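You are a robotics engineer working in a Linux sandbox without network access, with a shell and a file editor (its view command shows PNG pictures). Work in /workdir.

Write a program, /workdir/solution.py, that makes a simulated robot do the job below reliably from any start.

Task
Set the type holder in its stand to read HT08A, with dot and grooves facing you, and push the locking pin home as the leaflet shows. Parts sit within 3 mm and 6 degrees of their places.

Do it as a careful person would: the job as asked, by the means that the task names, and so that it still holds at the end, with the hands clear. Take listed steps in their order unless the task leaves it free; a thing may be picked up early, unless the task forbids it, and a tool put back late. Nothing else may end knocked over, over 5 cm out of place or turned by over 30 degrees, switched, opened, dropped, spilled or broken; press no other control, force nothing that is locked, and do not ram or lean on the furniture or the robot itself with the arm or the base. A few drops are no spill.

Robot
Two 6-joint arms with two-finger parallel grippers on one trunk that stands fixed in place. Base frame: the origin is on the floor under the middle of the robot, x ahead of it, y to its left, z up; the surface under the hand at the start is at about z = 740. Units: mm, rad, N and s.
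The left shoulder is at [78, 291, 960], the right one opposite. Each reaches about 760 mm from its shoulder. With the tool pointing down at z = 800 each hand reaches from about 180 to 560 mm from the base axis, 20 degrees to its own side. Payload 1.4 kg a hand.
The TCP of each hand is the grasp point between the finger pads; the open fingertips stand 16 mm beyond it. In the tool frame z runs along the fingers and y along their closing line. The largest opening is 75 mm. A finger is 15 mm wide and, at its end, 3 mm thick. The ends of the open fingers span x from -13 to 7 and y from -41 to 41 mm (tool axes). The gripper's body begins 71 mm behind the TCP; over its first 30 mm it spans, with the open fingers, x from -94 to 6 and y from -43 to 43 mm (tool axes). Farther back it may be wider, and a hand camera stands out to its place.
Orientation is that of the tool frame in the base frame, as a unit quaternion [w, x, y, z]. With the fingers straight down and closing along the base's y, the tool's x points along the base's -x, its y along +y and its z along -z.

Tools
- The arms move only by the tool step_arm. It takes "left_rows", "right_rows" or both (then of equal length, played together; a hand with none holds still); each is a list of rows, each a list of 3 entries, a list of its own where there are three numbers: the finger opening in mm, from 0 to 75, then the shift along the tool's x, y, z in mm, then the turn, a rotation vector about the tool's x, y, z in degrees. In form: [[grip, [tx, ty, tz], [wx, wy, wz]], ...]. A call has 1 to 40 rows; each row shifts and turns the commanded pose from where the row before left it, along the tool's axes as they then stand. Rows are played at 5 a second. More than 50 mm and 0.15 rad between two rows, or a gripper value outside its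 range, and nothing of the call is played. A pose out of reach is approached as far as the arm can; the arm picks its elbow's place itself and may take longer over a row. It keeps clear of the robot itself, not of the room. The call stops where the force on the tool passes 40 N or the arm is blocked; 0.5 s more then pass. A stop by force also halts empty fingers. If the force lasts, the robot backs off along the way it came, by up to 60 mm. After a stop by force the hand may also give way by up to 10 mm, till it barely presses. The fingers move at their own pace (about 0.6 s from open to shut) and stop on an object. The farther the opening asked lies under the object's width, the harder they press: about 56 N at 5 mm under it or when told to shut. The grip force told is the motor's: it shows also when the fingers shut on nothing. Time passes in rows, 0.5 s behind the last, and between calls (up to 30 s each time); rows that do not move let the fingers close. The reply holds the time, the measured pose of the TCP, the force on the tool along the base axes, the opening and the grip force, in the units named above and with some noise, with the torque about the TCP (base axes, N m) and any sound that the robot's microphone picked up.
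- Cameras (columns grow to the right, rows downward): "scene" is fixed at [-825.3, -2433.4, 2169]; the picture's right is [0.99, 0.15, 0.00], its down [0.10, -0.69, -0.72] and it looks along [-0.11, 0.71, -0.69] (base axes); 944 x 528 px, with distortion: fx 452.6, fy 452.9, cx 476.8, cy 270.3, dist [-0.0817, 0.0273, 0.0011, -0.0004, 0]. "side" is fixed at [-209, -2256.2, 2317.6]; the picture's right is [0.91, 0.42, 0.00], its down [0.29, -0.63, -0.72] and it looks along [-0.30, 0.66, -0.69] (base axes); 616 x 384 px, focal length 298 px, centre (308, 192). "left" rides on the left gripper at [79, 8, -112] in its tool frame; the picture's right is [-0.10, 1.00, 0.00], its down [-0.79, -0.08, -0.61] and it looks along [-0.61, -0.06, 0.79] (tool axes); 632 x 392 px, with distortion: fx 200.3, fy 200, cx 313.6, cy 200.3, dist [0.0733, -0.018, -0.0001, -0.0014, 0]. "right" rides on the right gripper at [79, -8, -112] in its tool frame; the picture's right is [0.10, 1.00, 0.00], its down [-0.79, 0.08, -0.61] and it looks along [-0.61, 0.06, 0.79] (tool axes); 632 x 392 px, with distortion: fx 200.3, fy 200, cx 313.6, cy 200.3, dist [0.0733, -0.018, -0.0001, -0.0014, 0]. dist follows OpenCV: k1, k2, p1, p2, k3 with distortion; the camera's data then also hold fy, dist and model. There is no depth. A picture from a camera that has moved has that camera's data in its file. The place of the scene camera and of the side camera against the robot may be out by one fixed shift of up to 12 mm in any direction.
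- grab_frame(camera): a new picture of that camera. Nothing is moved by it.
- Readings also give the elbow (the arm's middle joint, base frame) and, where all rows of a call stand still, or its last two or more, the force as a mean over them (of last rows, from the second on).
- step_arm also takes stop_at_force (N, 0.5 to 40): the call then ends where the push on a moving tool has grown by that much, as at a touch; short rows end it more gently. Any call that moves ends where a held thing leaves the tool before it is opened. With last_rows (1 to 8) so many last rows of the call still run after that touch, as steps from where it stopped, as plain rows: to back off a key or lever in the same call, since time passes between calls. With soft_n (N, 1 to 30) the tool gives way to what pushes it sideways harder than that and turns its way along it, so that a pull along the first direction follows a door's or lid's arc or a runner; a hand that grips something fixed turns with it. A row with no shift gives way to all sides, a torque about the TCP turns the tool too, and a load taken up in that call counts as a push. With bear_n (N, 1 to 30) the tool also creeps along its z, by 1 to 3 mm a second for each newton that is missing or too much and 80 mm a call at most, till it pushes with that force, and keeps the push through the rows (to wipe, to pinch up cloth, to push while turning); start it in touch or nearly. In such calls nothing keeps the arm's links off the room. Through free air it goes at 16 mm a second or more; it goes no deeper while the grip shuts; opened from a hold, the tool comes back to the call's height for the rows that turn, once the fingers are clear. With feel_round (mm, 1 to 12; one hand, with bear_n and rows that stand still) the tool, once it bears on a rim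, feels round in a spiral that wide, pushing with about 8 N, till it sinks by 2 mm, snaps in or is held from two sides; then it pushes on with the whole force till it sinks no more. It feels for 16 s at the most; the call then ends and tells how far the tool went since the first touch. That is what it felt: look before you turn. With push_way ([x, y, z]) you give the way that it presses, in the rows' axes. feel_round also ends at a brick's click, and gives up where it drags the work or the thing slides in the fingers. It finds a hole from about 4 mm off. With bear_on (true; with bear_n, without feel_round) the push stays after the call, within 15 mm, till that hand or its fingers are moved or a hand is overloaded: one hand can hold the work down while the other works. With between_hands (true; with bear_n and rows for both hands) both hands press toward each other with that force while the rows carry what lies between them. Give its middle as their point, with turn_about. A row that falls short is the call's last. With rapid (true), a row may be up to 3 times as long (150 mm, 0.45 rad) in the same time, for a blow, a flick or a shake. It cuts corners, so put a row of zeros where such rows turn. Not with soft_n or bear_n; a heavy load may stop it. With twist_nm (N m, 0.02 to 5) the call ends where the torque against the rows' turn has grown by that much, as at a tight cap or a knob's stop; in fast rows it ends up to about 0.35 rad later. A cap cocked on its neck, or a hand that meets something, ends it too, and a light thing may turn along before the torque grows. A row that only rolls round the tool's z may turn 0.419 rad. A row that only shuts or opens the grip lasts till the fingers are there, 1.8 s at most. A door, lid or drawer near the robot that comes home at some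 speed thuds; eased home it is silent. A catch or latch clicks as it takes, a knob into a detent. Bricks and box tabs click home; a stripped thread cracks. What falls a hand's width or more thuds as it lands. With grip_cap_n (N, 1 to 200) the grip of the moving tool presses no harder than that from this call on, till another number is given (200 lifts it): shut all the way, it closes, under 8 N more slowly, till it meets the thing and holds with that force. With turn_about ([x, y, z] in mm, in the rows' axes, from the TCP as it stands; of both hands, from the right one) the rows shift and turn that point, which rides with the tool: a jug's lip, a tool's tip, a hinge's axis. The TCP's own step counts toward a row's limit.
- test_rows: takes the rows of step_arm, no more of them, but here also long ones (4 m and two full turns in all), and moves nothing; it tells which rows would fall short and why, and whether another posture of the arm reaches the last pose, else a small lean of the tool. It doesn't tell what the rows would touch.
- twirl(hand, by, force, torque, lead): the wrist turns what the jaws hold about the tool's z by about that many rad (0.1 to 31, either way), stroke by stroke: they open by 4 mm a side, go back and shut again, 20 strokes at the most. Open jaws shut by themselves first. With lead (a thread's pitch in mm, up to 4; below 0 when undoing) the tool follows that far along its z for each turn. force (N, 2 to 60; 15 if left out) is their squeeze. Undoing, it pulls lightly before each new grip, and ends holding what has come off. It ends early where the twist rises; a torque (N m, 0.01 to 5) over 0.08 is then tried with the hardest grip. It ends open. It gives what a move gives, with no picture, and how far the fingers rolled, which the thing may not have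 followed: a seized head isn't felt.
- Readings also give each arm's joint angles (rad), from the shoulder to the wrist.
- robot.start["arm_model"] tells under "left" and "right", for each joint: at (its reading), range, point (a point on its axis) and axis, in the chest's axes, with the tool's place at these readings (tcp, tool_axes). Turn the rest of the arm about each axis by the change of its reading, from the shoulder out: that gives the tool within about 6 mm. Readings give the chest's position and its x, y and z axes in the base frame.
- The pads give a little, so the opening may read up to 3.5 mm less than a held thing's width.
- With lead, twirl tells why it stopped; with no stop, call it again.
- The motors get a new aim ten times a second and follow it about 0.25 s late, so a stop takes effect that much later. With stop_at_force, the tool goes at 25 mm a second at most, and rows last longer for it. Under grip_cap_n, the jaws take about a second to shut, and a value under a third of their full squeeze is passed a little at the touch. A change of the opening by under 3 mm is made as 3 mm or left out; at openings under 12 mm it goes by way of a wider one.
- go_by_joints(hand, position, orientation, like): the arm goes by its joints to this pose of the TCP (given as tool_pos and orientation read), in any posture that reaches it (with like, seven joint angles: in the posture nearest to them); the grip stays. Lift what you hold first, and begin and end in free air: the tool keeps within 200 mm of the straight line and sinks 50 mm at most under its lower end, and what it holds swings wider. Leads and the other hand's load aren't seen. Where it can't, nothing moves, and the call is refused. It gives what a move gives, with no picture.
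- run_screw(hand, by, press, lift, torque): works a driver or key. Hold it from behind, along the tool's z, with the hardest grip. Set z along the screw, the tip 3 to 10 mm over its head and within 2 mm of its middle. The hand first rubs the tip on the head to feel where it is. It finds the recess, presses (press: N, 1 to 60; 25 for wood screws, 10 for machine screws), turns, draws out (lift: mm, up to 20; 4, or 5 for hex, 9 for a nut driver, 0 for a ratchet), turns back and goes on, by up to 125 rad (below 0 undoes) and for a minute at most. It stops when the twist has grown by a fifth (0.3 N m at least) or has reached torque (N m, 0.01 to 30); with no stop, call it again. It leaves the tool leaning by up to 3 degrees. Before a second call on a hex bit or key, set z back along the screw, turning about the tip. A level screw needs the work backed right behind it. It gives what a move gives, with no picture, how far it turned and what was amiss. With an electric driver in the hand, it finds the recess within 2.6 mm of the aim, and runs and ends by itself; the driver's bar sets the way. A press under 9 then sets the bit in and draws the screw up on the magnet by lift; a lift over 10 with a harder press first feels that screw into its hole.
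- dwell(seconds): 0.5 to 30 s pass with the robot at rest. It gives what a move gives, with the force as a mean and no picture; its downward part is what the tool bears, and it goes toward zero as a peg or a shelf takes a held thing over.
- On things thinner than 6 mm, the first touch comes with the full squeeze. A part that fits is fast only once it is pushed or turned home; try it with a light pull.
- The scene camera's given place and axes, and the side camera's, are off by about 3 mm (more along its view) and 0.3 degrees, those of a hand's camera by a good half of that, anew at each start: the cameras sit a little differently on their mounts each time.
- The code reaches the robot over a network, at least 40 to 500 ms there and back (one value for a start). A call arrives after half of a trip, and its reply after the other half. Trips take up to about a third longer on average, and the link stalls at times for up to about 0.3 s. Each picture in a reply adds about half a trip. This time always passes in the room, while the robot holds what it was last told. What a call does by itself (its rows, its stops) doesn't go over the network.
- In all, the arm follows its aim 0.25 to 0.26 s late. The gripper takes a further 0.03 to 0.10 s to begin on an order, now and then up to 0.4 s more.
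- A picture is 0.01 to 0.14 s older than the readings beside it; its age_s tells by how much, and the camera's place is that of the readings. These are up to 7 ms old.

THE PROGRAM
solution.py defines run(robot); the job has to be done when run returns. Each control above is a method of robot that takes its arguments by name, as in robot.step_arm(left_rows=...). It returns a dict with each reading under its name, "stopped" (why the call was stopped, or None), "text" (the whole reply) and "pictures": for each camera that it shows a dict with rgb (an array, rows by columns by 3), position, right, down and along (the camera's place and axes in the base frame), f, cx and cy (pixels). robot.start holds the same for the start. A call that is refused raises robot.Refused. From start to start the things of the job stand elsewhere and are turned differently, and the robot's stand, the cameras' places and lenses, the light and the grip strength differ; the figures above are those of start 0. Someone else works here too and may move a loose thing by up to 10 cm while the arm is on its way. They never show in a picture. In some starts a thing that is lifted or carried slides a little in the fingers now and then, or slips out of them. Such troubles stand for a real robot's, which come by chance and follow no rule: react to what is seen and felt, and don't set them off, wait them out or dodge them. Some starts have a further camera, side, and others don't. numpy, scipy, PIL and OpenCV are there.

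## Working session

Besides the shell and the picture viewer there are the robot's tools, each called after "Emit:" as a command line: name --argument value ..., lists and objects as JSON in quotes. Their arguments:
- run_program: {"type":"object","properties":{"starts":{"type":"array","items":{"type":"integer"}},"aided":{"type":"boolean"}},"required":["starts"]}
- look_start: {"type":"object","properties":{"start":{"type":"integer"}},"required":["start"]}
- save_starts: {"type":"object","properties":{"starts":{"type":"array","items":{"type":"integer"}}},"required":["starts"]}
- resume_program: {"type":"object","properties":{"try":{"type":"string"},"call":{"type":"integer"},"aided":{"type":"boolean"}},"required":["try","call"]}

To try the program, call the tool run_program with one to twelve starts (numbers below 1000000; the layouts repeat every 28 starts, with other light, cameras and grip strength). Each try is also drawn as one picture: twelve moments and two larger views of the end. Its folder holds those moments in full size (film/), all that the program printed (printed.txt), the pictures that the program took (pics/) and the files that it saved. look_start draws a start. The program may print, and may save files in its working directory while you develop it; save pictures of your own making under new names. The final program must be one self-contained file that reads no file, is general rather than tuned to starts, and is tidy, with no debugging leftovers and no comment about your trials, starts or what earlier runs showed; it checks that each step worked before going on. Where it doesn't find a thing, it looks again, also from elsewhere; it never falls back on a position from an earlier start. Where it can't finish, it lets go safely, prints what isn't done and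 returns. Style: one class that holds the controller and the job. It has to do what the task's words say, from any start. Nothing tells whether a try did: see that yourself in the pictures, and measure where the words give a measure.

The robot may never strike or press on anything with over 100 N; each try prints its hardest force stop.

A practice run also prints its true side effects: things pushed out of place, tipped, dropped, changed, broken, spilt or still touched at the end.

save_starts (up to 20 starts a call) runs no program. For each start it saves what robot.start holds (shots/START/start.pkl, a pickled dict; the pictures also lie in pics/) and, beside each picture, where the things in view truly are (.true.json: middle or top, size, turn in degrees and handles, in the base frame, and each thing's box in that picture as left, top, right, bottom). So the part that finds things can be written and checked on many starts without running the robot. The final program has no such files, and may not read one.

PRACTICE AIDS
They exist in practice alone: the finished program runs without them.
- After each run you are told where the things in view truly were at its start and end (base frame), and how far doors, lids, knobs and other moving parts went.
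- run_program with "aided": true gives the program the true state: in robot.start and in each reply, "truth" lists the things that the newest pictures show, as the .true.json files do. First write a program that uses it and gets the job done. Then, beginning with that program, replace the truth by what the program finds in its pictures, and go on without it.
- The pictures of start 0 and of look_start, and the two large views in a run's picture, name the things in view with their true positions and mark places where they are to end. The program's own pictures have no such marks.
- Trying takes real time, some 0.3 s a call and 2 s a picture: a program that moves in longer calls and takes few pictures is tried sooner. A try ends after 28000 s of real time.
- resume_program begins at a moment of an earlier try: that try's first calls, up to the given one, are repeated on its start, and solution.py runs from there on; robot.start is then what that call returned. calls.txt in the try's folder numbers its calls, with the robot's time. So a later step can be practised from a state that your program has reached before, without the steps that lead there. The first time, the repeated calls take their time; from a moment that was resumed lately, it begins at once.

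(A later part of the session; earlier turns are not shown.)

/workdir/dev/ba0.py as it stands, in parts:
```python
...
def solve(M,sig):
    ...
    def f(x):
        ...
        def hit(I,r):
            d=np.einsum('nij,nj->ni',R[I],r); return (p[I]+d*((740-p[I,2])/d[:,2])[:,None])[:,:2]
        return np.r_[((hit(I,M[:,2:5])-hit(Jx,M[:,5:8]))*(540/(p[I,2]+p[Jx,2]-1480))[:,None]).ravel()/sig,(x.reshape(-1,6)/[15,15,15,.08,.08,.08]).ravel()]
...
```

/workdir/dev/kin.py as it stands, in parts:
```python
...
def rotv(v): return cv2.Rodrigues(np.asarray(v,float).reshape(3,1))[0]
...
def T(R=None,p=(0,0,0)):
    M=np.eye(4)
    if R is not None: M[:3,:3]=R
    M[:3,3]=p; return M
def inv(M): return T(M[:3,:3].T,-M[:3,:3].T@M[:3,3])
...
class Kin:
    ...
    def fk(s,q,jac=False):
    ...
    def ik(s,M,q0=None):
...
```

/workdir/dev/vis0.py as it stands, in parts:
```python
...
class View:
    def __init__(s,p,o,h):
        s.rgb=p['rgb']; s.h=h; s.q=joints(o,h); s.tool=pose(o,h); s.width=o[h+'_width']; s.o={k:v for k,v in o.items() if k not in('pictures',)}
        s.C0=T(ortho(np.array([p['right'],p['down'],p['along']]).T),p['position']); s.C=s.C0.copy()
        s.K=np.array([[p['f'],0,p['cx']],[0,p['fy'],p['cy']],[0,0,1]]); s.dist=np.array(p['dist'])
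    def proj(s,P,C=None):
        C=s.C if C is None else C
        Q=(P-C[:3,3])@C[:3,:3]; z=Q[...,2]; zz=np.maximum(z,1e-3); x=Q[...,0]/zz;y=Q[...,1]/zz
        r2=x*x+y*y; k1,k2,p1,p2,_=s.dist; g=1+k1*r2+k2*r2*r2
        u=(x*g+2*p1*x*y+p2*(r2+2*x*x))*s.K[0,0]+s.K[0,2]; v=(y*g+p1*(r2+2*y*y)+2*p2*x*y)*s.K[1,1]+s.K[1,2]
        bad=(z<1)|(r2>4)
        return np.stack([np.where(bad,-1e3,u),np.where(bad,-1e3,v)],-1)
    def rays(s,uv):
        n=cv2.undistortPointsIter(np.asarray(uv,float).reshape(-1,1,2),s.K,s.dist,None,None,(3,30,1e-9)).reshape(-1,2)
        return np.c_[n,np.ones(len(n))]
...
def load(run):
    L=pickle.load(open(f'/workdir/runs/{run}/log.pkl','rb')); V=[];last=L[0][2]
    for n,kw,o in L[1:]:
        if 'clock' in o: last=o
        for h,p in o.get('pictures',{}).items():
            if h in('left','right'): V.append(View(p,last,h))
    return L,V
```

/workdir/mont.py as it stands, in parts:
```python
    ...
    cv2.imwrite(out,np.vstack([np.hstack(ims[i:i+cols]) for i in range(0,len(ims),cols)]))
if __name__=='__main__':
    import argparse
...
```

View /workdir/pics/m.png

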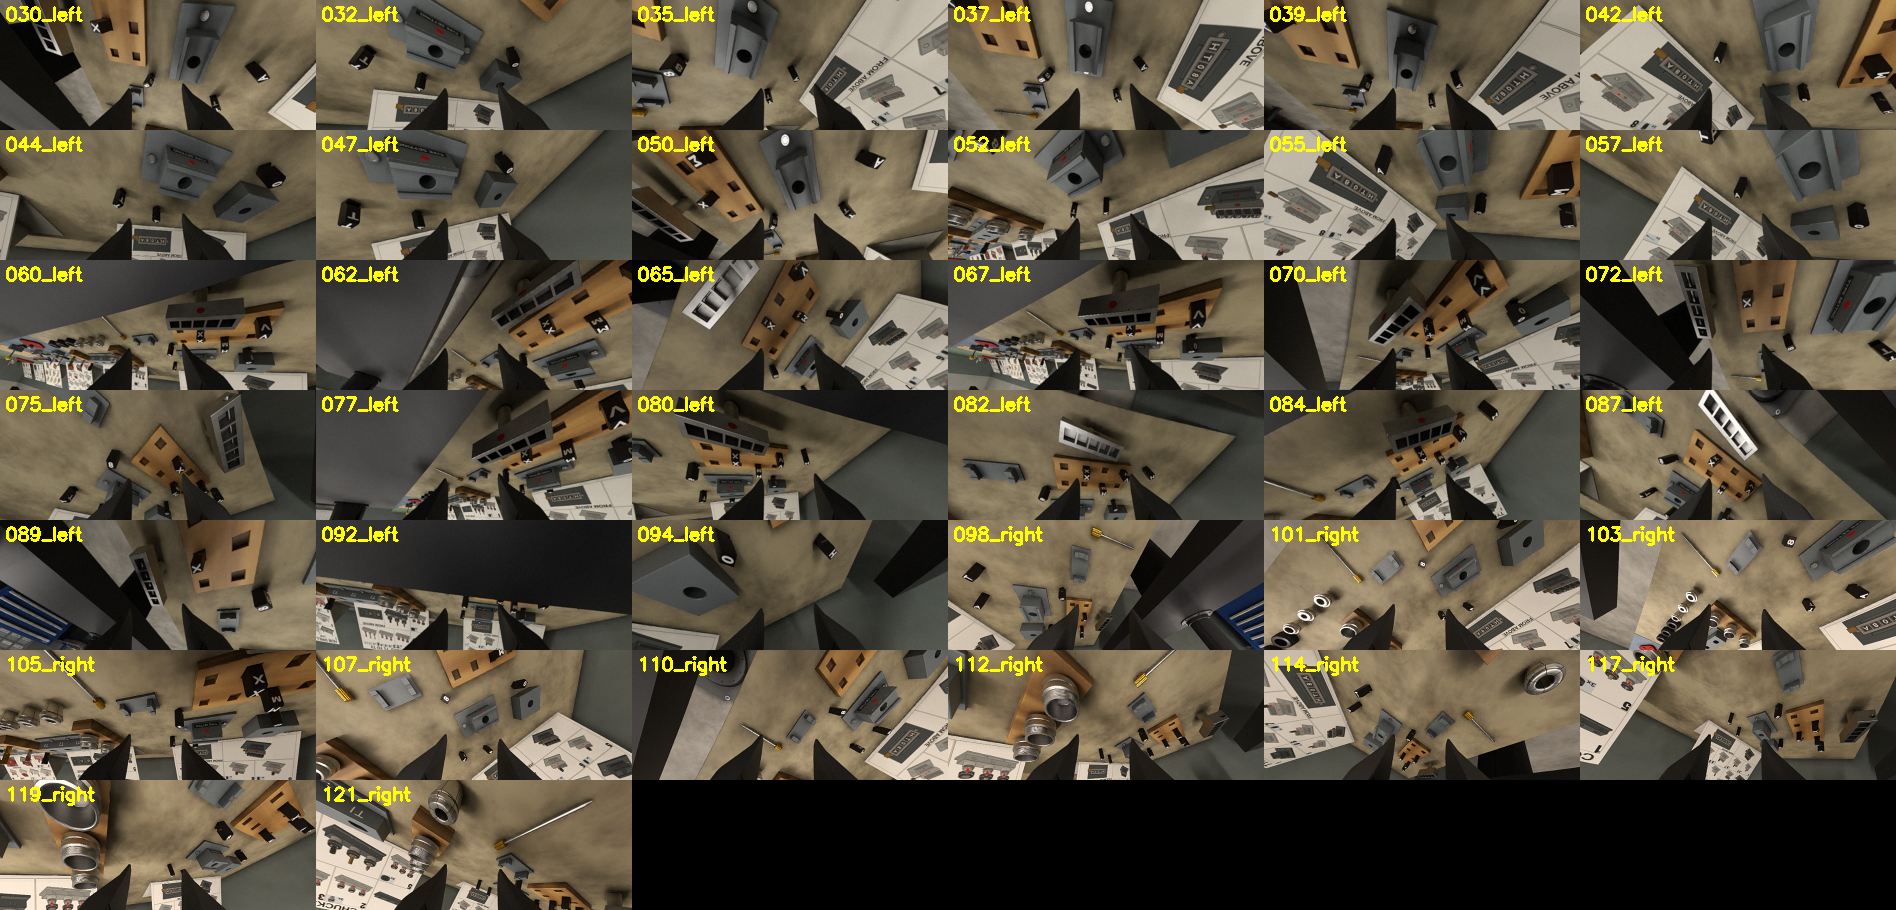

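```bash
cd /workdir; cat > dev/cal.py <<'E'
from vis0 import *
import scipy.sparse as sp
TABLE=740.
def skew(w):
    S=np.zeros(w.shape[:-1]+(3,3));S[...,0,1]=-w[...,2];S[...,0,2]=w[...,1];S[...,1,0]=w[...,2];S[...,1,2]=-w[...,0];S[...,2,0]=-w[...,1];S[...,2,1]=w[...,0];return S
def grav(k,q):
    A,Jm,pt,ax=k.fk(q,True); ms=[(1.5,(pt[1]+pt[2])/2,2),(1.0,(pt[2]+pt[3])/2,3),(.4,pt[4],4),(.4,pt[5],5),(.9,A[:3,3]+A[:3,:3]@[-30,0,-95],6)]
    return np.array([sum(m*9.81e-3*np.cross(p-pt[i],[0,0,-1])@ax[i] for m,p,n in ms if i<n) for i in range(6)])
class Cal:
    def __init__(s,start,V,sres=.06):
        s.V=V; s.k={h:Kin(start,h) for h in('left','right')}
        s.X={h:inv(s.k[h].M)@View(start['pictures'][h],start,h).C0 for h in s.k}
        s.par={h:np.zeros(24) for h in s.k}
        s.sd=np.r_[np.radians([2]*6),[1.2]*3,np.radians([.2]*3),np.radians([.01,.2,.2,1,1,1]),np.radians([.1]*6)]
        s.sres=np.radians(sres*np.array([1,1,1,2,2,2]))
        prev={h:s.k[h].at for h in s.k}
        for v in V:
            v.qr=s.k[v.h].ik(v.C0@inv(s.X[v.h]),v.q)[0]; v.e=np.zeros(6); v.g=grav(s.k[v.h],v.qr); v.b=np.sign(v.qr-prev[v.h]); prev[v.h]=v.qr
            im=cv2.GaussianBlur(v.rgb.astype(np.float32),(0,0),0.8)+3; v.L=np.log(im); v.l=v.L.mean(2)
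            c=cv2.GaussianBlur(v.L,(0,0),1); v.ch=np.dstack([c[...,0]-c[...,1],c[...,1]-c[...,2]])
        X,Y=np.meshgrid(np.arange(200,620,5),np.arange(-200,380,5));P=np.stack([X,Y,X*0+740],-1).reshape(-1,3)
        for h in s.k:
            c=[]
            for v in V:
                if v.h==h:
                    uv=v.proj(P); uv=uv[(uv[:,0]>0)&(uv[:,0]<631)&(uv[:,1]>0)&(uv[:,1]<160)].astype(int); c.append(v.ch[uv[:,1],uv[:,0]])
            if not c: continue
            c=np.vstack(c); m=np.median(c,0)
            for i in range(5): m=c[np.all(np.abs(c-m)<[.04,.06],1)].mean(0)
            for v in V:
                if v.h==h:
                    k=np.all(np.abs(v.ch-m)<[.06,.085],2)&(v.l>np.log(40))
                    v.m=cv2.erode(cv2.morphologyEx(k.astype(np.uint8),cv2.MORPH_OPEN,np.ones((5,5))),np.ones((5,5)))
    def place(s,v):
        p=s.par[v.h]; A,Jm,_,_=s.k[v.h].fk(v.qr+p[:6]+p[12:18]*v.g+p[18:]*v.b+v.e,True); v.tool_true=A
        v.C=A@s.X[v.h]@T(rotv(p[9:12]),p[6:9]); R=v.C[:3,:3]
        Jq=Jm.copy(); Jq[:3]+=np.cross(Jm[3:].T,v.C[:3,3]-A[:3,3]).T
        Jx=np.zeros((6,6));Jx[:3,:3]=R;Jx[3:,3:]=R
        return np.hstack([Jq,Jx,Jq*v.g,Jq*v.b]),Jq
    def match(s,r,res,half=16,step=24):
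        V=s.V
        X,Y=np.meshgrid(np.arange(120,750,res),np.arange(-330,470,res),indexing='ij');P=np.stack([X,Y,X*0+740],-1).astype(np.float32)
        def flat(v):
            uv=v.proj(P).astype(np.float32)
            m=(cv2.remap(v.m,uv,None,cv2.INTER_NEAREST)*(np.linalg.norm(P-v.C[:3,3],axis=-1)<2.2*(v.C[2,3]-740))).astype(np.float32)
            l=cv2.remap(v.l,uv,None,cv2.INTER_LINEAR)
            G=lambda s:cv2.GaussianBlur(l*m,(0,0),s)/(cv2.GaussianBlur(m,(0,0),s)+1e-4)
            return np.clip(G(0.8)-G(4),-.04,.04)*m,m
        F=[flat(v) for v in V]; out=[]
        for i in range(len(V)):
            fi,mi=F[i]; cov=cv2.blur(mi,(2*half+1,)*2)
            pts=[(a,b) for a in range(half+r,fi.shape[0]-half-r,step) for b in range(half+r,fi.shape[1]-half-r,step) if cov[a,b]>0.85]
            for j in range(i+1,len(V)):
                fj,mj=F[j]; got=[]
                for a,b in pts:
                    if mj[a,b]==0: continue
                    c=cv2.matchTemplate(fj[a-half-r:a+half+r+1,b-half-r:b+half+r+1],fi[a-half:a+half+1,b-half:b+half+1],cv2.TM_CCORR_NORMED)
                    _,mx,_,(x,y)=cv2.minMaxLoc(c)
                    if mx>0.7 and 0<x<2*r and 0<y<2*r:
                        dx=0.5*(c[y,x-1]-c[y,x+1])/(c[y,x-1]-2*mx+c[y,x+1]-1e-9);dy=0.5*(c[y-1,x]-c[y+1,x])/(c[y-1,x]-2*mx+c[y+1,x]-1e-9)
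                        p=P[a,b];got.append((p,p+[(y+dy-r)*res,(x+dx-r)*res,0]))
                if got:
                    g=np.array(got); ri=V[i].rays(V[i].proj(g[:,0]));rj=V[j].rays(V[j].proj(g[:,1]))
                    out+=[(i,j,*x,*y) for x,y in zip(ri,rj)]
        return np.array(out)
    def solve(s,M,sig,its=8):
        V=s.V;n=len(M);I=M[:,0].astype(int);K=M[:,1].astype(int);hs=list(s.k);N=len(V);np_=24
        for it in range(its):
            B=np.zeros((6*N,2*np_+6*N))
            for i,v in enumerate(V):
                a,b=s.place(v); o=np_*hs.index(v.h); B[6*i:6*i+6,o:o+np_]=a; B[6*i:6*i+6,2*np_+6*i:2*np_+6*i+6]=b
            C=np.array([v.C for v in V]);R=C[:,:3,:3];p=C[:,:3,3]
            def hit(I,rr):
                d=np.einsum('nij,nj->ni',R[I],rr); w=d*((740-p[I,2])/d[:,2])[:,None]
                Pm=np.zeros((n,2,3));Pm[:,0,0]=Pm[:,1,1]=1;Pm[:,:,2]=-d[:,:2]/d[:,2:]
                return (p[I]+w)[:,:2],np.concatenate([Pm,-Pm@skew(w)],2)
            a,Ja=hit(I,M[:,2:5]);b,Jb=hit(K,M[:,5:8]); hh=p[I,2]+p[K,2]-1480; sc=540/hh/sig
            r=(a-b)*sc[:,None];Ja*=sc[:,None,None];Jb*=-sc[:,None,None];Ja[:,:,2]-=r/hh[:,None];Jb[:,:,2]-=r/hh[:,None]
            e=np.linalg.norm(r,axis=1); w=np.repeat(1/(1+e**2),2)
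            c=np.concatenate([I[:,None]*6+np.arange(6),K[:,None]*6+np.arange(6)],1)
            Js=sp.csr_matrix((np.concatenate([Ja,Jb],2).ravel(),(np.repeat(np.arange(2*n),12),np.repeat(c,2,0).ravel())),shape=(2*n,6*N))
            x=np.concatenate([s.par[h] for h in hs]+[v.e for v in V]); pw=1/np.r_[s.sd,s.sd,np.tile(s.sres,N)]**2
            H=B.T@(Js.T@sp.diags(w)@Js).toarray()@B+np.diag(pw)
            x=x-np.linalg.solve(H,B.T@(Js.T@(w*r.ravel()))+pw*x)
            for i,h in enumerate(hs): s.par[h]=x[np_*i:np_*i+np_]
            for i,v in enumerate(V): v.e=x[2*np_+6*i:2*np_+6*i+6]
        for v in V: s.place(v)
        s.H=H
        print(n,np.percentile(e*sig,[50,80,95]))
    def run(s):
        for r,res,sig,st in((16,3,5,16),(8,1.5,1.5,24),(4,1.2,.7,24)): s.M=s.match(r,res,step=st); s.solve(s.M,sig)
        s.show()
    def show(s):
        sd=np.sqrt(np.diag(np.linalg.inv(s.H)))
        for i,h in enumerate(s.k):
            for p in (s.par[h],sd[24*i:24*i+24]): print(h,'off',np.degrees(p[:6]),'mount',p[6:9],np.degrees(p[9:12]),'sag',np.degrees(p[12:18]),'back',np.degrees(p[18:]))
        print('e',np.degrees(np.std([v.e for v in s.V],0)))
def calibrated(run):
    import os
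    L,V=load(run); f=f'/workdir/runs/{run}/cal.pkl'
    if not os.path.exists(f):
        c=Cal(L[0][2],V); c.run(); pickle.dump([(v.C,v.tool_true) for v in V],open(f,'wb'))
    for v,(C,A) in zip(V,pickle.load(open(f,'rb'))): v.C=C; v.tool_true=A
    return L,V
if __name__=='__main__':
    import sys
    for r in sys.argv[1:]: calibrated(r)
E
time python3 dev/cal.py 010_start11 005_start2
```

```text
1456 [0.89 1.53 2.6 ]
6425 [0.61 1.16 2.29]
10914 [0.59 1.17 2.13]
left off [-0.05  0.16  0.16  0.84  0.61  1.07] mount [ 0.98  0.65 -0.52] [-0.13  0.2   0.07] sag [ 0.    0.01 -0.01  0.4  -0.25  1.54] back [-0.08  0.    0.01 -0.04 -0.11 -0.06]
left off [0.04 0.08 0.21 0.05 0.03 0.19] mount [0.41 0.15 0.16] [0.03 0.12 0.15] sag [0.01 0.01 0.04 0.06 0.13 0.64] back [0.01 0.01 0.02 0.02 0.03 0.02]
right off [ 0.43  0.1   0.58  0.63  0.9  -1.86] mount [0.02 0.2  1.96] [-0.1  -0.03 -0.05] sag [ 0.    0.   -0.03  0.06  0.41 -0.33] back [-0.02 -0.14 -0.12 -0.04  0.01 -0.02]
right off [0.03 0.17 0.42 0.09 0.06 0.19] mount [0.42 0.23 0.25] [0.05 0.12 0.15] sag [0.01 0.01 0.07 0.11 0.22 0.8 ] back [0.02 0.03 0.03 0.05 0.05 0.04]
e [0.07 0.07 0.04 0.09 0.11 0.12]
5187 [1.01 1.65 2.66]
25891 [0.58 1.1  2.22]
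40035 [0.52 1.01 1.88]
left off [-0.39 -0.43 -0.29 -1.35  1.6   2.2 ] mount [1.1  0.02 0.68] [-0.32  0.17  0.02] sag [0.   0.04 0.06 0.36 0.68 0.23] back [-0.04 -0.09 -0.04 -0.02 -0.07 -0.07]
left off [0.45 0.07 0.24 0.05 0.02 0.19] mount [0.41 0.14 0.15] [0.02 0.12 0.15] sag [0.01 0.01 0.04 0.07 0.16 0.79] back [0.01 0.01 0.01 0.02 0.02 0.02]
right off [0. 0. 0. 0. 0. 0.] mount [0. 0. 0.] [0. 0. 0.] sag [0. 0. 0. 0. 0. 0.] back [0. 0. 0. 0. 0. 0.]
right off [2. 2. 2. 2. 2. 2.] mount [1.2 1.2 1.2] [0.2 0.2 0.2] sag [0.01 0.2  0.2  1.   1.   1.  ] back [0.1 0.1 0.1 0.1 0.1 0.1]
e [0.1  0.09 0.07 0.08 0.19 0.09]
real	0m50.955s
user	0m51.176s
sys	0m2.037s
```

```bash
cd /workdir; cat > dev/rect.py <<'E'
from cal import *
def rect(v,F,o,ax,ay,xr,yr,s=6,gain=1.,grid=10):
    """F object frame; o origin, ax (to the right), ay (up) in the object frame"""
    a,b=np.meshgrid(np.arange(xr[0],xr[1],1/s),np.arange(yr[1],yr[0],-1/s))
    P=(np.array(o)+a[...,None]*np.array(ax)+b[...,None]*np.array(ay))@F[:3,:3].T+F[:3,3]
    im=cv2.remap(v.rgb,v.proj(P).astype(np.float32),None,cv2.INTER_CUBIC)[...,::-1]
    im=np.clip(255*(im/255.*gain)**(0.8 if gain>1 else 1),0,255).astype(np.uint8).copy()
    for x in np.arange(np.ceil(xr[0]/grid)*grid,xr[1],grid):
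        for y in np.arange(np.ceil(yr[0]/grid)*grid,yr[1],grid):
            cv2.circle(im,(int(round((x-xr[0])*s)),int(round((yr[1]-y)*s))),2 if (x,y)==(0,0) else 1,(0,255,255) if (x,y)!=(0,0) else (0,0,255),-1)
    return im
def best(V,F,o,n,k=4,rad=30,mincos=.3):
    out=[]
    p=F[:3,:3]@np.array(o,float)+F[:3,3]; nn=F[:3,:3]@np.array(n,float)
    for v in V:
        d=v.C[:3,3]-p; D=np.linalg.norm(d); uv=v.proj(p+rad*np.array([[1,0,0],[-1,0,0],[0,1,0],[0,-1,0]]))
        if d@nn/D>mincos and np.all((uv[:,0]>0)&(uv[:,0]<631)&(uv[:,1]>0)&((uv[:,1]<185))): out.append((D/np.sqrt(d@nn/D)*((p-v.C[:3,3])@v.C[:3,2]/D),v))
    return [v for _,v in sorted(out,key=lambda t:t[0])[:k]]
def grid(rows,out='/workdir/pics/m.png'):
    rows=[np.hstack([np.pad(i,((0,max(j.shape[0] for j in r)-i.shape[0]),(0,3),(0,0))) for i in r]) for r in rows if r]
    W=max(r.shape[1] for r in rows); cv2.imwrite(out,np.vstack([np.pad(r,((0,3),(0,W-r.shape[1]),(0,0))) for r in rows]))
E
cat > /tmp/a.py <<'E'
import sys;sys.path.insert(0,'/workdir/dev')
from rect import *
L,V=calibrated('010_start11')
F=T(Rz(-90),[480,110,740]); rows=[]
for z in (8,44):
    rows.append([rect(v,F,[0,0,z],[1,0,0],[0,1,0],(-70,70),(-50,50),4) for v in best(V,F,[0,0,z],[0,0,1],3)])
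F=T(Rz(-101),[246,131,740])
rows.append([rect(v,F,[0,0,67],[1,0,0],[0,1,0],(-60,60),(-25,25),5,1.3) for v in best(V,F,[0,0,67],[0,0,1],3)])
rows.append([rect(v,F,[0,-13,0],[1,0,0],[0,0,1],(-60,60),(-5,75),5,1.8) for v in best(V,F,[0,-13,40],[0,-1,0],3)])
grid(rows)
E
python3 /tmp/a.py
```

```text
(no output)
```

View /workdir/pics/m.png

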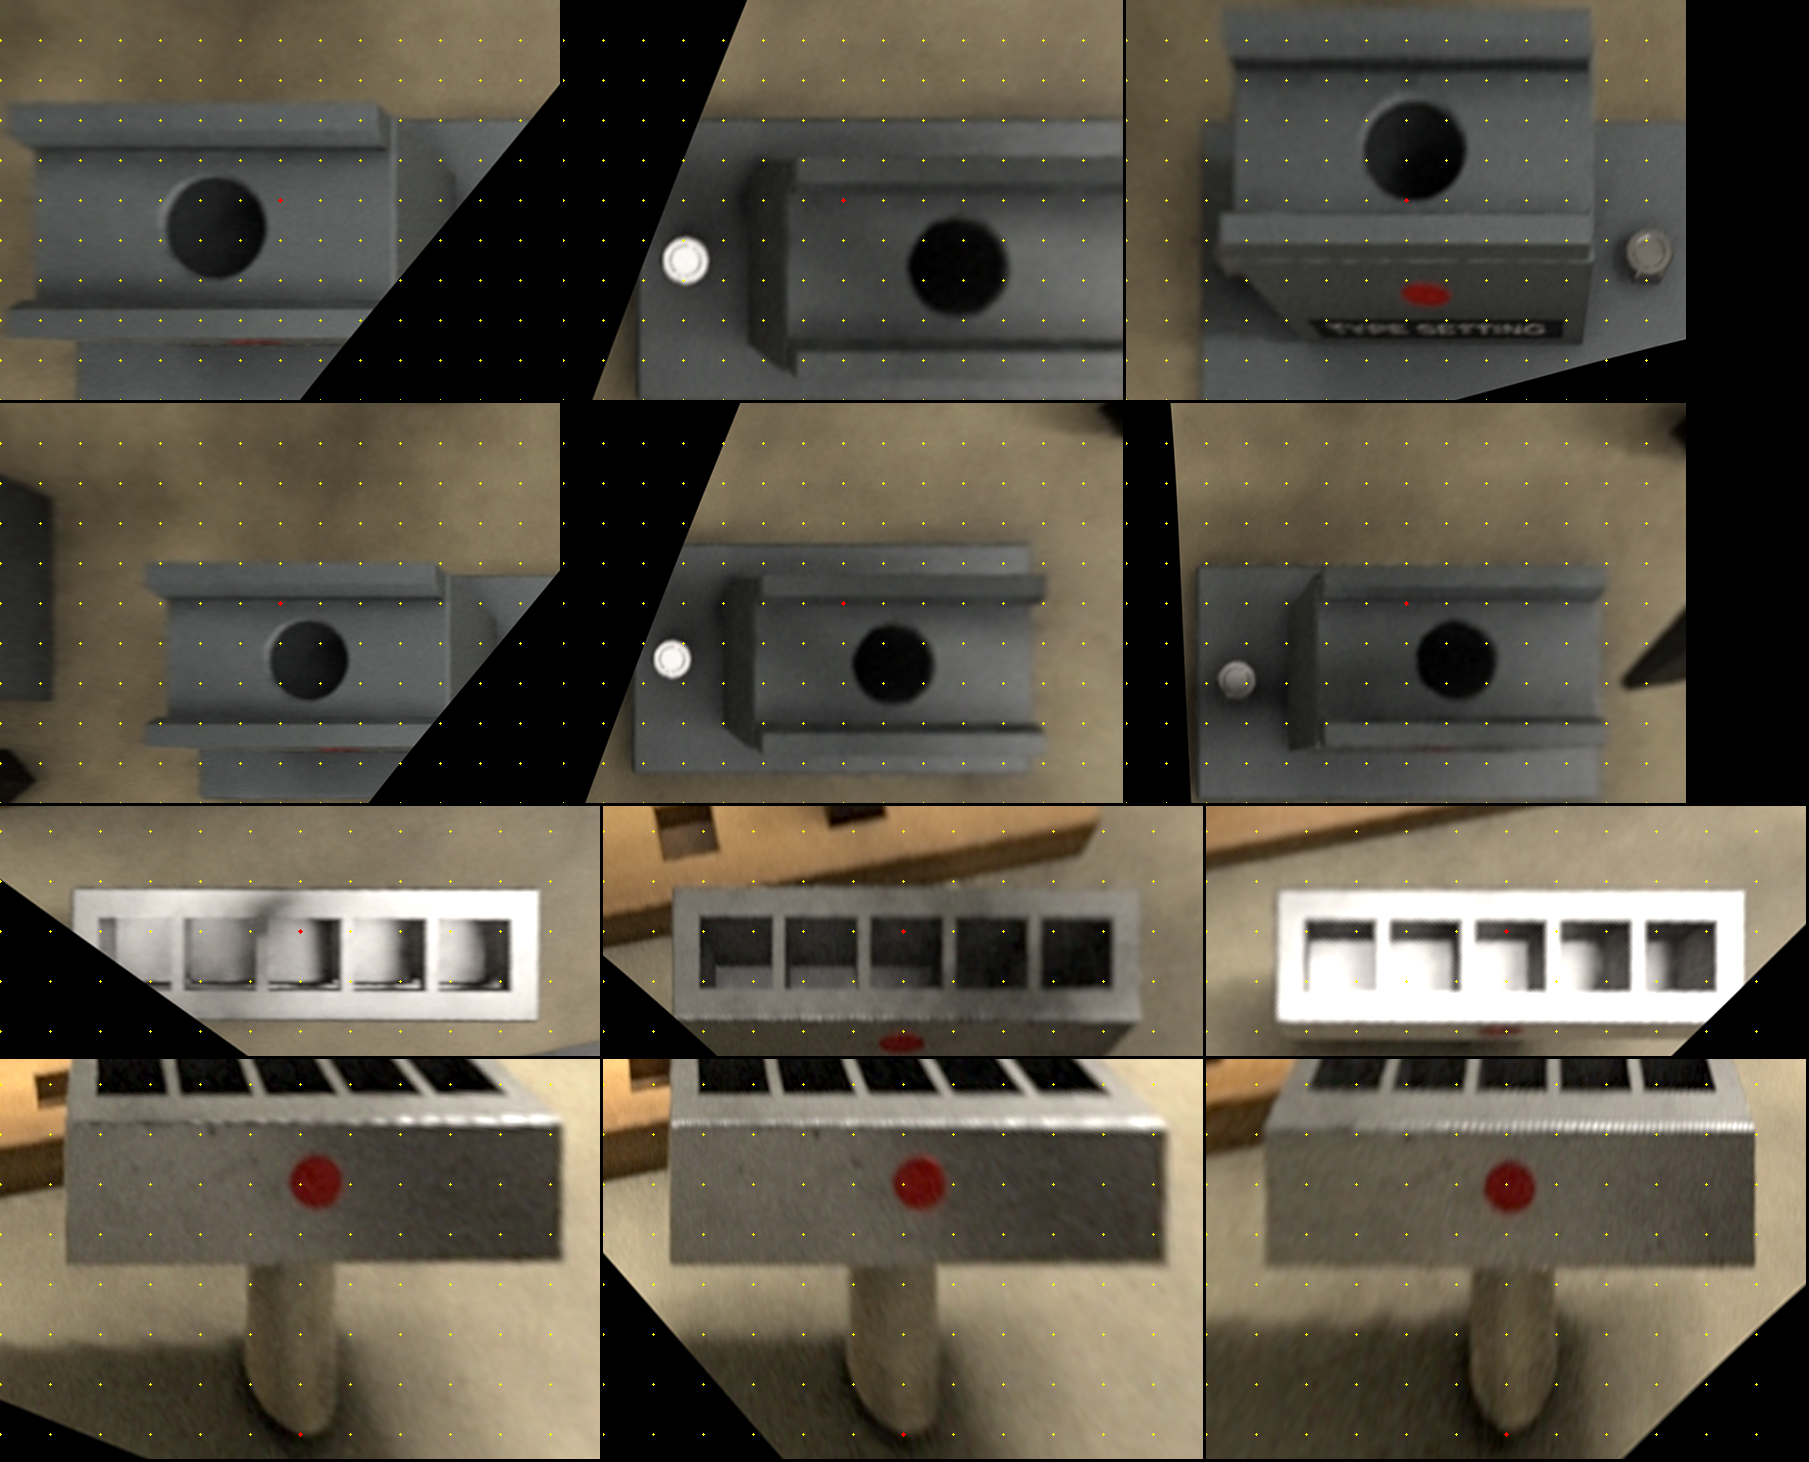

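```bash
cd /workdir; cat > dev/edge.py <<'E'
from rect import *
from types import SimpleNamespace as NS
def unit(v): v=np.asarray(v,float); return v/np.linalg.norm(v,axis=-1,keepdims=True)
def at(M,P): return np.asarray(P)@M[:3,:3].T+M[:3,3]
EX,EY,EZ=np.eye(3)
def line(a,b,n1,n2,step=2.):
    a,b=np.array(a,float),np.array(b,float); L=np.linalg.norm(b-a); n=max(1,int(round((L-2)/step))); u=(1+(np.arange(n)+.5)/n*(L-2))/L
    return np.array([[a+(b-a)*x,(b-a)/L,n1,n2] for x in u])
def box_edges(lo,hi,skip=()):
    out=[];c=np.array([lo,hi],float);E=np.eye(3)
    for k in range(3):
        i,j=(k+1)%3,(k+2)%3
        for si in(0,1):
            for sj in(0,1):
                if (i,si) in skip or (j,sj) in skip: continue
                a=np.zeros(3);a[i]=c[si,i];a[j]=c[sj,j];b=a.copy();a[k]=c[0,k];b[k]=c[1,k]
                out.append(line(a,b,E[i]*(2*si-1),E[j]*(2*sj-1)))
    return np.vstack(out)
def ring(c,n,r,side=False,N=None):
    n=np.array(n,float);u=unit(np.cross(n,[.3,.5,.8]));w=np.cross(n,u);N=N or max(8,int(r*3))
    out=[]
    for t in np.arange(N)*2*np.pi/N:
        d=u*np.cos(t)+w*np.sin(t); out.append([c+r*d,np.cross(n,d),n,d if side else n])
    return np.array(out)
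def square(c,hx,hy,n=EZ):
    p=[np.array(c)+[a*hx,b*hy,0] for a,b in((-1,-1),(1,-1),(1,1),(-1,1))]
    return np.vstack([line(p[i],p[(i+1)%4],n,n) for i in range(4)])
def hidden(P,eye,boxes):
    d=eye-P; d=np.where(np.abs(d)<1e-9,1e-9,d); h=np.zeros(len(P),bool)
    for lo,hi in boxes:
        a=(np.array(lo)+.3-P)/d;b=(np.array(hi)-.3-P)/d
        t0=np.minimum(a,b).max(1);t1=np.maximum(a,b).min(1); h|=(t1>np.maximum(t0,0))&(t0<1)
    return h
def outline(sh,M,v,others=()):
    eye=at(inv(M),v.C[:3,3]); E=sh.edges; d=unit(eye-E[:,0])
    f1,f2=(d*E[:,2]).sum(1),(d*E[:,3]).sum(1)
    ok=(np.maximum(f1,f2)>.1); P=[E[:,0]];Tn=[E[:,1]];ok=[ok]
    for a,b,r in sh.rods:
        a,b=np.array(a,float),np.array(b,float);u=unit(b-a);w=eye-a;w=w-u*(w@u);D=np.linalg.norm(w);w/=D;c=min(r/D,1)
        for sg in(-1,1):
            e=line(a,b,u,u);P.append(e[:,0]+r*(w*c+sg*np.sqrt(1-c*c)*np.cross(u,w)));Tn.append(e[:,1]);ok.append(np.ones(len(e),bool))
    P=np.vstack(P);Tn=np.vstack(Tn);ok=np.concatenate(ok)&~hidden(P,eye,sh.boxes)
    P=at(M,P);Tn=Tn@M[:3,:3].T
    for s2,M2 in others: ok&=~hidden(at(inv(M2),P),at(inv(M2),v.C[:3,3]),s2.boxes)
    uv=v.proj(P); ok&=(uv[:,0]>4)&(uv[:,0]<627)&(uv[:,1]>4)&(uv[:,1]<387)
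    ok[ok]=GM[uv[ok,1].astype(int),uv[ok,0].astype(int)]==0
    return P,Tn,ok
GM=np.zeros((392,632),np.uint8)
cv2.fillPoly(GM,[np.int32([[258,170],[268,185],[268,295],[312,265],[370,262],[358,162],[372,162],[452,230],[488,276],[445,392],[225,392],[155,277],[170,255]])],1)
def image(v):
    if not hasattr(v,'im'): v.im=cv2.GaussianBlur(v.rgb.astype(np.float32),(0,0),0.6)
    return v.im
def measure(v,P,Tn,rng):
    uv=v.proj(P);t=unit(v.proj(P+.5*Tn)-uv+1e-9);n=np.c_[-t[:,1],t[:,0]]
    s=np.arange(-rng-1,rng+1.01,.5);im=image(v)
    pr=sum(cv2.remap(im,(uv[:,None]+n[:,None]*s[:,None]+k*t[:,None]).astype(np.float32),None,cv2.INTER_CUBIC) for k in(-.7,.7))/2
    g=np.linalg.norm(pr[:,2:]-pr[:,:-2],axis=2);s=s[1:-1]
    mid=g[:,1:-1];pk=(mid>=g[:,:-2])&(mid>g[:,2:])
    sc=np.where(pk,mid/(mid+12)*np.exp(-.5*(s[1:-1]/(.7*rng))**2),0);i=sc.argmax(1)+1;a=np.arange(len(P))
    l,c,r=g[a,i-1],g[a,i],g[a,i+1]
    off=s[i]+np.clip(.25*(l-r)/(l-2*c+r-1e-6),-.25,.25)
    return uv+n*off[:,None],n,np.where(sc.max(1)>0,c**2/(c**2+10**2),0)
def twist(M,x): return T(rotv(x[3:6])@M[:3,:3],M[:3,3]+x[:3])
def fitdims(make,d0,M0,V,others=(),ranges=(6,4,3,2,2,1.5,1.5,1.5),sd=(20,20,20,.2,.2,.2),pervw=.5,dsd=1.):
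    """pose + dimensions + a small shift of each picture"""
    names=list(d0);nd=len(names);x=np.r_[np.zeros(6),[d0[k] for k in names],np.zeros(2*len(V))];x0=x.copy()
    pw=1/np.r_[sd,[dsd]*nd,[pervw]*2*len(V)]**2
    def pts(x,v): return outline(make(**dict(zip(names,x[6:6+nd]))),twist(M0,x),v,others)
    for it,rng in enumerate(ranges):
        H=np.diag(pw);g=pw*(x-x0);R=[]
        shs=[make(**dict(zip(names,x[6:6+nd]+1e-3*np.eye(nd)[k]))) for k in range(nd)];sh=make(**dict(zip(names,x[6:6+nd])));M=twist(M0,x)
        for iv,v in enumerate(V):
            P,Tn,ok=outline(sh,M,v,others)
            if ok.sum()<8: continue
            o=6+nd+2*iv;K0=v.K.copy();v.K[:2,2]+=x[o:o+2]
            z,n,w=measure(v,P[ok],Tn[ok],rng);u0=v.proj(P[ok]);r=((u0-z)*n).sum(1);Jm=np.zeros((ok.sum(),len(x)))
            for k in range(6): Jm[:,k]=((v.proj(at(twist(M,np.eye(6)[k]*1e-4)@inv(M),P[ok]))-u0)*n).sum(1)/1e-4
            if it>1:
              for k in range(nd):
                P2=outline(shs[k],M,v)[0]
                if len(P2)==len(P): Jm[:,6+k]=((v.proj(P2[ok])-u0)*n).sum(1)/1e-3
            Jm[:,o:o+2]=n;v.K=K0
            w=w/(1+(r/(.25*rng))**2)/.5**2;H+=Jm.T@(w[:,None]*Jm);g+=Jm.T@(w*r);R.append(r[w>.5])
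        x=x-np.linalg.solve(H,g)
    print('n',len(np.concatenate(R)),'mad',np.median(np.abs(np.concatenate(R))).round(2),dict(zip(names,x[6:6+nd].round(2).tolist())))
    M=twist(M0,x);print(M[:3,3],Ro.from_matrix(M[:3,:3]).as_euler('xyz',True))
    return make(**dict(zip(names,x[6:6+nd]))),M
def draw(v,items,s=4,pad=12,size=None,gain=1.):
    U=[v.proj(P[ok]) for P,_,ok in(outline(sh,M,v) for sh,M in items)];A=np.vstack(U)
    c=(A.min(0)+A.max(0))/2;h=(A.max(0)-A.min(0)).max()/2+pad
    if size: s=size/2/h
    W=np.array([[s,0,s*(h-c[0])],[0,s,s*(h-c[1])]]);im=cv2.warpAffine(v.rgb[...,::-1],W,(int(2*h*s),)*2,flags=cv2.INTER_CUBIC)
    im=np.clip(255*(im/255.*gain)**(0.8 if gain>1 else 1),0,255).astype(np.uint8)
    for u,col in zip(U,[(0,255,0),(0,255,255),(255,0,255)]*9):
        for p in u@W[:,:2].T+W[:,2]: cv2.circle(im,tuple(np.int32(p*16)),12,col,-1,cv2.LINE_AA,4)
    return im
E
cat > /tmp/a.py <<'E'
import sys;sys.path.insert(0,'/workdir/dev')
from edge import *
def holder(L,W,H,sx,sy,pitch,R,dz,dr):
    e=[box_edges([-L/2,-W/2,-H],[L/2,W/2,0]),ring([0,-W/2,-dz],-EY,dr,N=14)]+[square([pitch*i,0,0],sx/2,sy/2) for i in range(-2,3)]
    return NS(edges=np.vstack(e),rods=[([0,0,-64],[0,0,-28],R)],boxes=[([-L/2,-W/2,-H],[L/2,W/2,0])])
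def stand(pl,pw,ph,bl,bw,bh,rh,gap,R,dz,bx):
    e=[box_edges([-pl/2,-pw/2,0],[pl/2,pw/2,ph]),box_edges([-bl/2,-bw/2,ph],[bl/2,bw/2,bh],[(2,1)]),ring([0,0,bh],EZ,R,N=30),ring([0,-bw/2,dz],-EY,5,N=14),ring([bx,0,ph],EZ,5.5,N=14),ring([-bx,0,ph],EZ,5.5,N=14)]
    b=[([-pl/2,-pw/2,0],[pl/2,pw/2,ph]),([-bl/2,-bw/2,0],[bl/2,bw/2,bh]),([-bl/2,gap/2,0],[bl/2,bw/2,rh]),([-bl/2,-bw/2,0],[bl/2,-gap/2,rh])]
    for sg in(-1,1):
        e+=[box_edges([-bl/2,min(sg*gap/2,sg*bw/2),bh],[bl/2,max(sg*gap/2,sg*bw/2),rh],[(2,0)]),line([sg*bl/2,-gap/2,bh],[sg*bl/2,gap/2,bh],sg*EX,EZ)]
    return NS(edges=np.vstack(e),rods=[],boxes=b)
rows=[]
for run,hp,hy,spos in(('010_start11',[241.5,130,807],-101,[465,100,740]),('005_start2',[476,192,807],12,[465,100,740])):
    L,V=calibrated(run)
    F=T(Rz(hy),hp);W=best(V,F,[0,0,0],[0,0,1],14,mincos=.2)
    sh,M=fitdims(holder,dict(L=94,W=27,H=27,sx=14.6,sy=14.6,pitch=17,R=9,dz=12,dr=5),F,W,ranges=(5,4,3,2,2,1.5,1.5,1.5))
    rows.append([draw(v,[(sh,M)],size=380) for v in W[:5]])
    F=T(Rz(-90),spos);W=best(V,F,[0,0,30],[0,0,1],14)
    sh,M=fitdims(stand,dict(pl=120,pw=70,ph=8,bl=68,bw=43,bh=44,rh=50,gap=30,R=9.7,dz=32,bx=49),F,W,ranges=(8,6,4,4,3,3,2,2,2,1.5,1.5,1.5),sd=(20,20,.3,.2,.2,.2),dsd=3)
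    rows.append([draw(v,[(sh,M)],size=380,gain=1.3) for v in W[:5]])
grid(rows)
E
python3 /tmp/a.py
```

```text
n 3988 mad 0.22 {'L': 93.8, 'W': 27.0, 'H': 27.0, 'sx': 14.48, 'sy': 14.36, 'pitch': 17.13, 'R': 8.99, 'dz': 11.34, 'dr': 4.86}
[241.49 130.9  806.36] [  -0.15   -0.04 -101.2 ]
n 3864 mad 0.26 {'pl': 123.42, 'pw': 71.56, 'ph': 2.51, 'bl': 67.71, 'bw': 43.0, 'bh': 44.96, 'rh': 48.37, 'gap': 28.73, 'R': 9.49, 'dz': 31.93, 'bx': 49.99}
[465.67  99.57 743.06] [  0.74   0.07 -89.95]
n 1722 mad 0.31 {'L': 93.3, 'W': 27.0, 'H': 27.0, 'sx': 14.17, 'sy': 14.71, 'pitch': 17.13, 'R': 9.68, 'dz': 12.14, 'dr': 5.45}
[475.68 192.72 805.65] [ 1.17  0.6  12.03]
n 1821 mad 0.22 {'pl': 120.68, 'pw': 72.57, 'ph': 7.82, 'bl': 69.56, 'bw': 43.0, 'bh': 43.48, 'rh': 54.9, 'gap': 31.55, 'R': 9.46, 'dz': 38.99, 'bx': 49.23}
[464.77 100.92 740.11] [  2.09   0.16 -89.08]
```

View /workdir/pics/m.png

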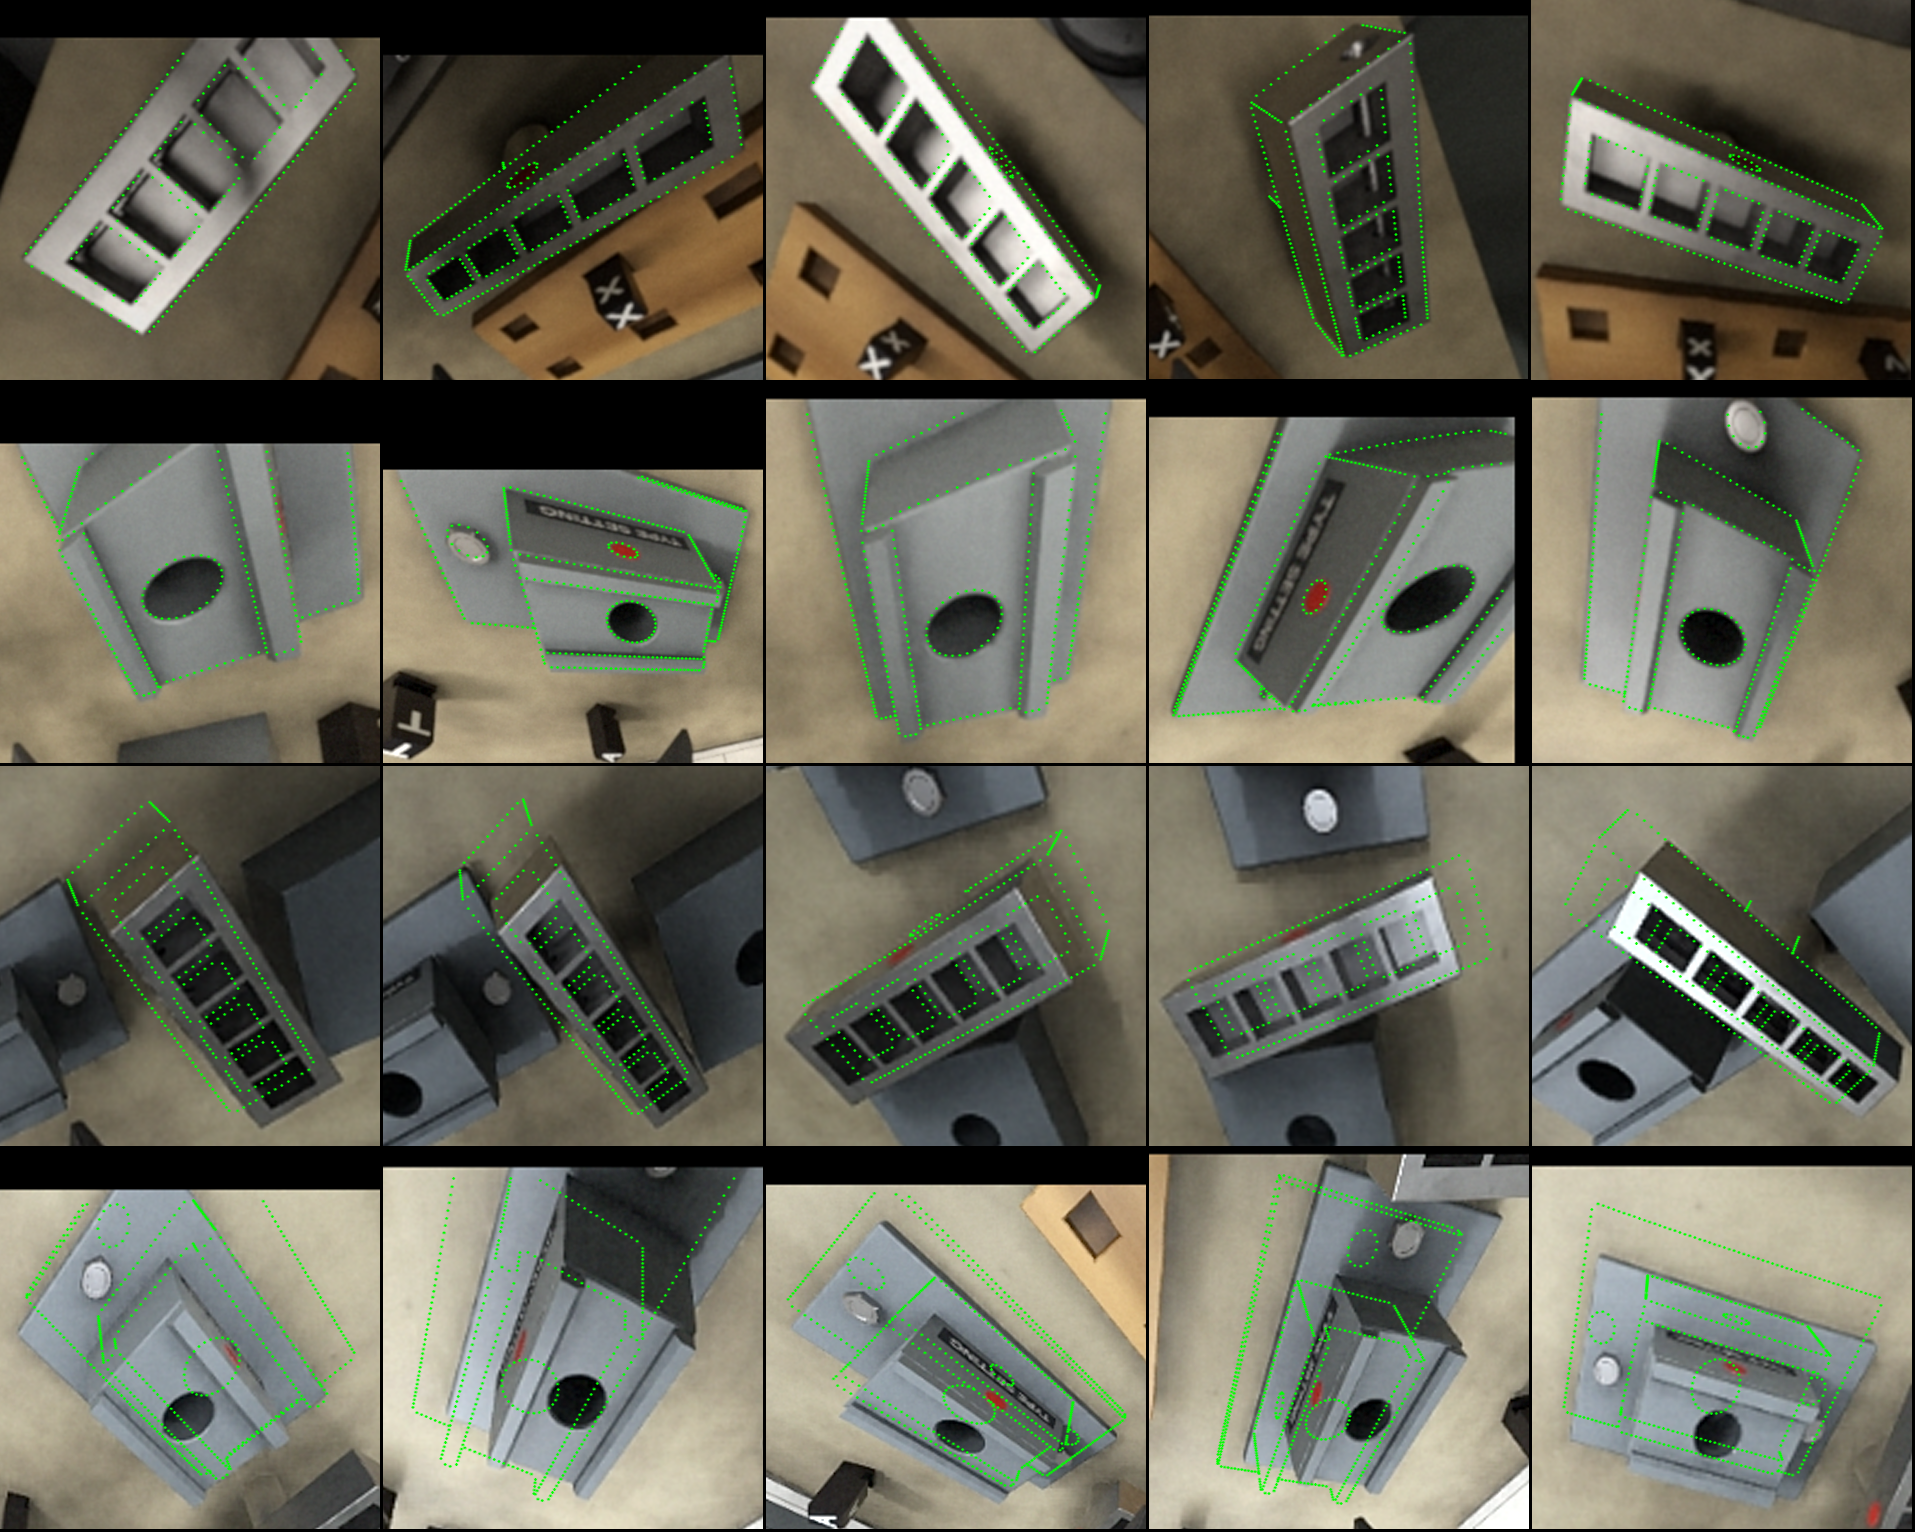

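```bash
cd /workdir; python3 - <<'E'
s=open('/tmp/a.py').read()
i=s.index('rows=[]'); open('dev/shapes0.py','w').write(s[:i])
E
cat > /tmp/a.py <<'E'
import sys;sys.path.insert(0,'/workdir/dev')
from shapes0 import *
L,V=calibrated('005_start2')
rows=[]
F=T(Rz(12),[485,193,807]);W=best(V,F,[0,0,0],[0,0,1],24,mincos=.2)
sh,MH=fitdims(holder,dict(L=94,W=27,H=27,sx=14.6,sy=14.6,pitch=17,R=9,dz=12,dr=5),F,W,ranges=(4,3,2,2,1.5,1.5,1.5,1.5))
F=T(Rz(-90),[477,100,740]);W=best(V,F,[0,0,30],[0,0,1],24)
sh,M=fitdims(stand,dict(pl=122,pw=72,ph=8,bl=68,bw=43,bh=48,rh=52,gap=29,R=9.5,dz=35,bx=50),F,W,ranges=(6,4,4,3,3,2,2,2,1.5,1.5,1.5),sd=(20,20,.01,.002,.002,.2),dsd=3)
rows.append([draw(v,[(sh,M)],size=380,gain=1.3) for v in W[:5]])
def typ(w,H,t):
    return NS(edges=box_edges([-w/2,-w/2,0],[w/2,w/2,H]),rods=[],boxes=[([-w/2,-w/2,0],[w/2,w/2,H])])
out={}
for n,p,y in(('8',[427,322],86),('T',[476,355],-162),('0',[345,25],-19),('H',[412,-34],-109),('A',[579,93],-157)):
    F=T(Rz(y),[p[0]+5,p[1]+2,740]);W=best(V,F,[0,0,30],[0,0,1],20,rad=12,mincos=.2)
    sh,M=fitdims(typ,dict(w=14,H=40,t=0),F,W,ranges=(6,5,4,3,2,2,1.5,1.5),sd=(10,10,.01,.001,.001,.1),dsd=1); out[n]=M
    r=[]
    for o,ax,nn in(([0,-7,0],EX,-EY),([7,0,0],EY,EX),([0,7,0],-EX,EY),([-7,0,0],-EY,-EX)):
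        r+=[rect(v,M,o,ax,EZ,(-14,14),(-4,50),5,2.2,7) for v in best(V,M,np.array(o)+[0,0,20],nn,3 if o[1]<0 else 2,12,.35)]
    r+=[rect(v,M,[0,0,43],EX,EY,(-12,12),(-12,12),8,1,7) for v in best(V,M,[0,0,43],EZ,3,12,.5)]
    rows.append(r)
pickle.dump((out,MH),open('/tmp/types5.pkl','wb'))
grid(rows)
E
python3 /tmp/a.py
```

```text
n 4096 mad 0.18 {'L': 94.2, 'W': 27.0, 'H': 27.0, 'sx': 14.53, 'sy': 14.94, 'pitch': 17.05, 'R': 9.01, 'dz': 10.47, 'dr': 5.22}
[487.12 192.01 805.96] [ 4.88  0.43 13.04]
n 7074 mad 0.25 {'pl': 120.66, 'pw': 73.44, 'ph': 6.76, 'bl': 68.87, 'bw': 43.0, 'bh': 44.92, 'rh': 47.66, 'gap': 28.65, 'R': 9.88, 'dz': 27.14, 'bx': 49.97}
[479.01 100.56 740.  ] [ -0.44  -0.13 -89.23]
n 1132 mad 0.17 {'w': 13.81, 'H': 40.43, 't': 0.0}
[432.19 327.08 740.  ] [-0.01 -0.02 86.97]
n 1271 mad 0.13 {'w': 13.89, 'H': 41.07, 't': 0.0}
[480.78 361.65 740.  ] [   0.03    0.06 -161.58]
n 1080 mad 0.19 {'w': 13.95, 'H': 41.06, 't': 0.0}
[353.    29.17 740.  ] [  0.04   0.01 -17.44]
n 802 mad 0.35 {'w': 12.98, 'H': 39.55, 't': 0.0}
[418.83 -31.05 740.  ] [   0.02    0.02 -100.53]
n 746 mad 0.29 {'w': 13.04, 'H': 41.15, 't': 0.0}
[584.11  97.01 740.  ] [  -0.02    0.   -146.25]
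```

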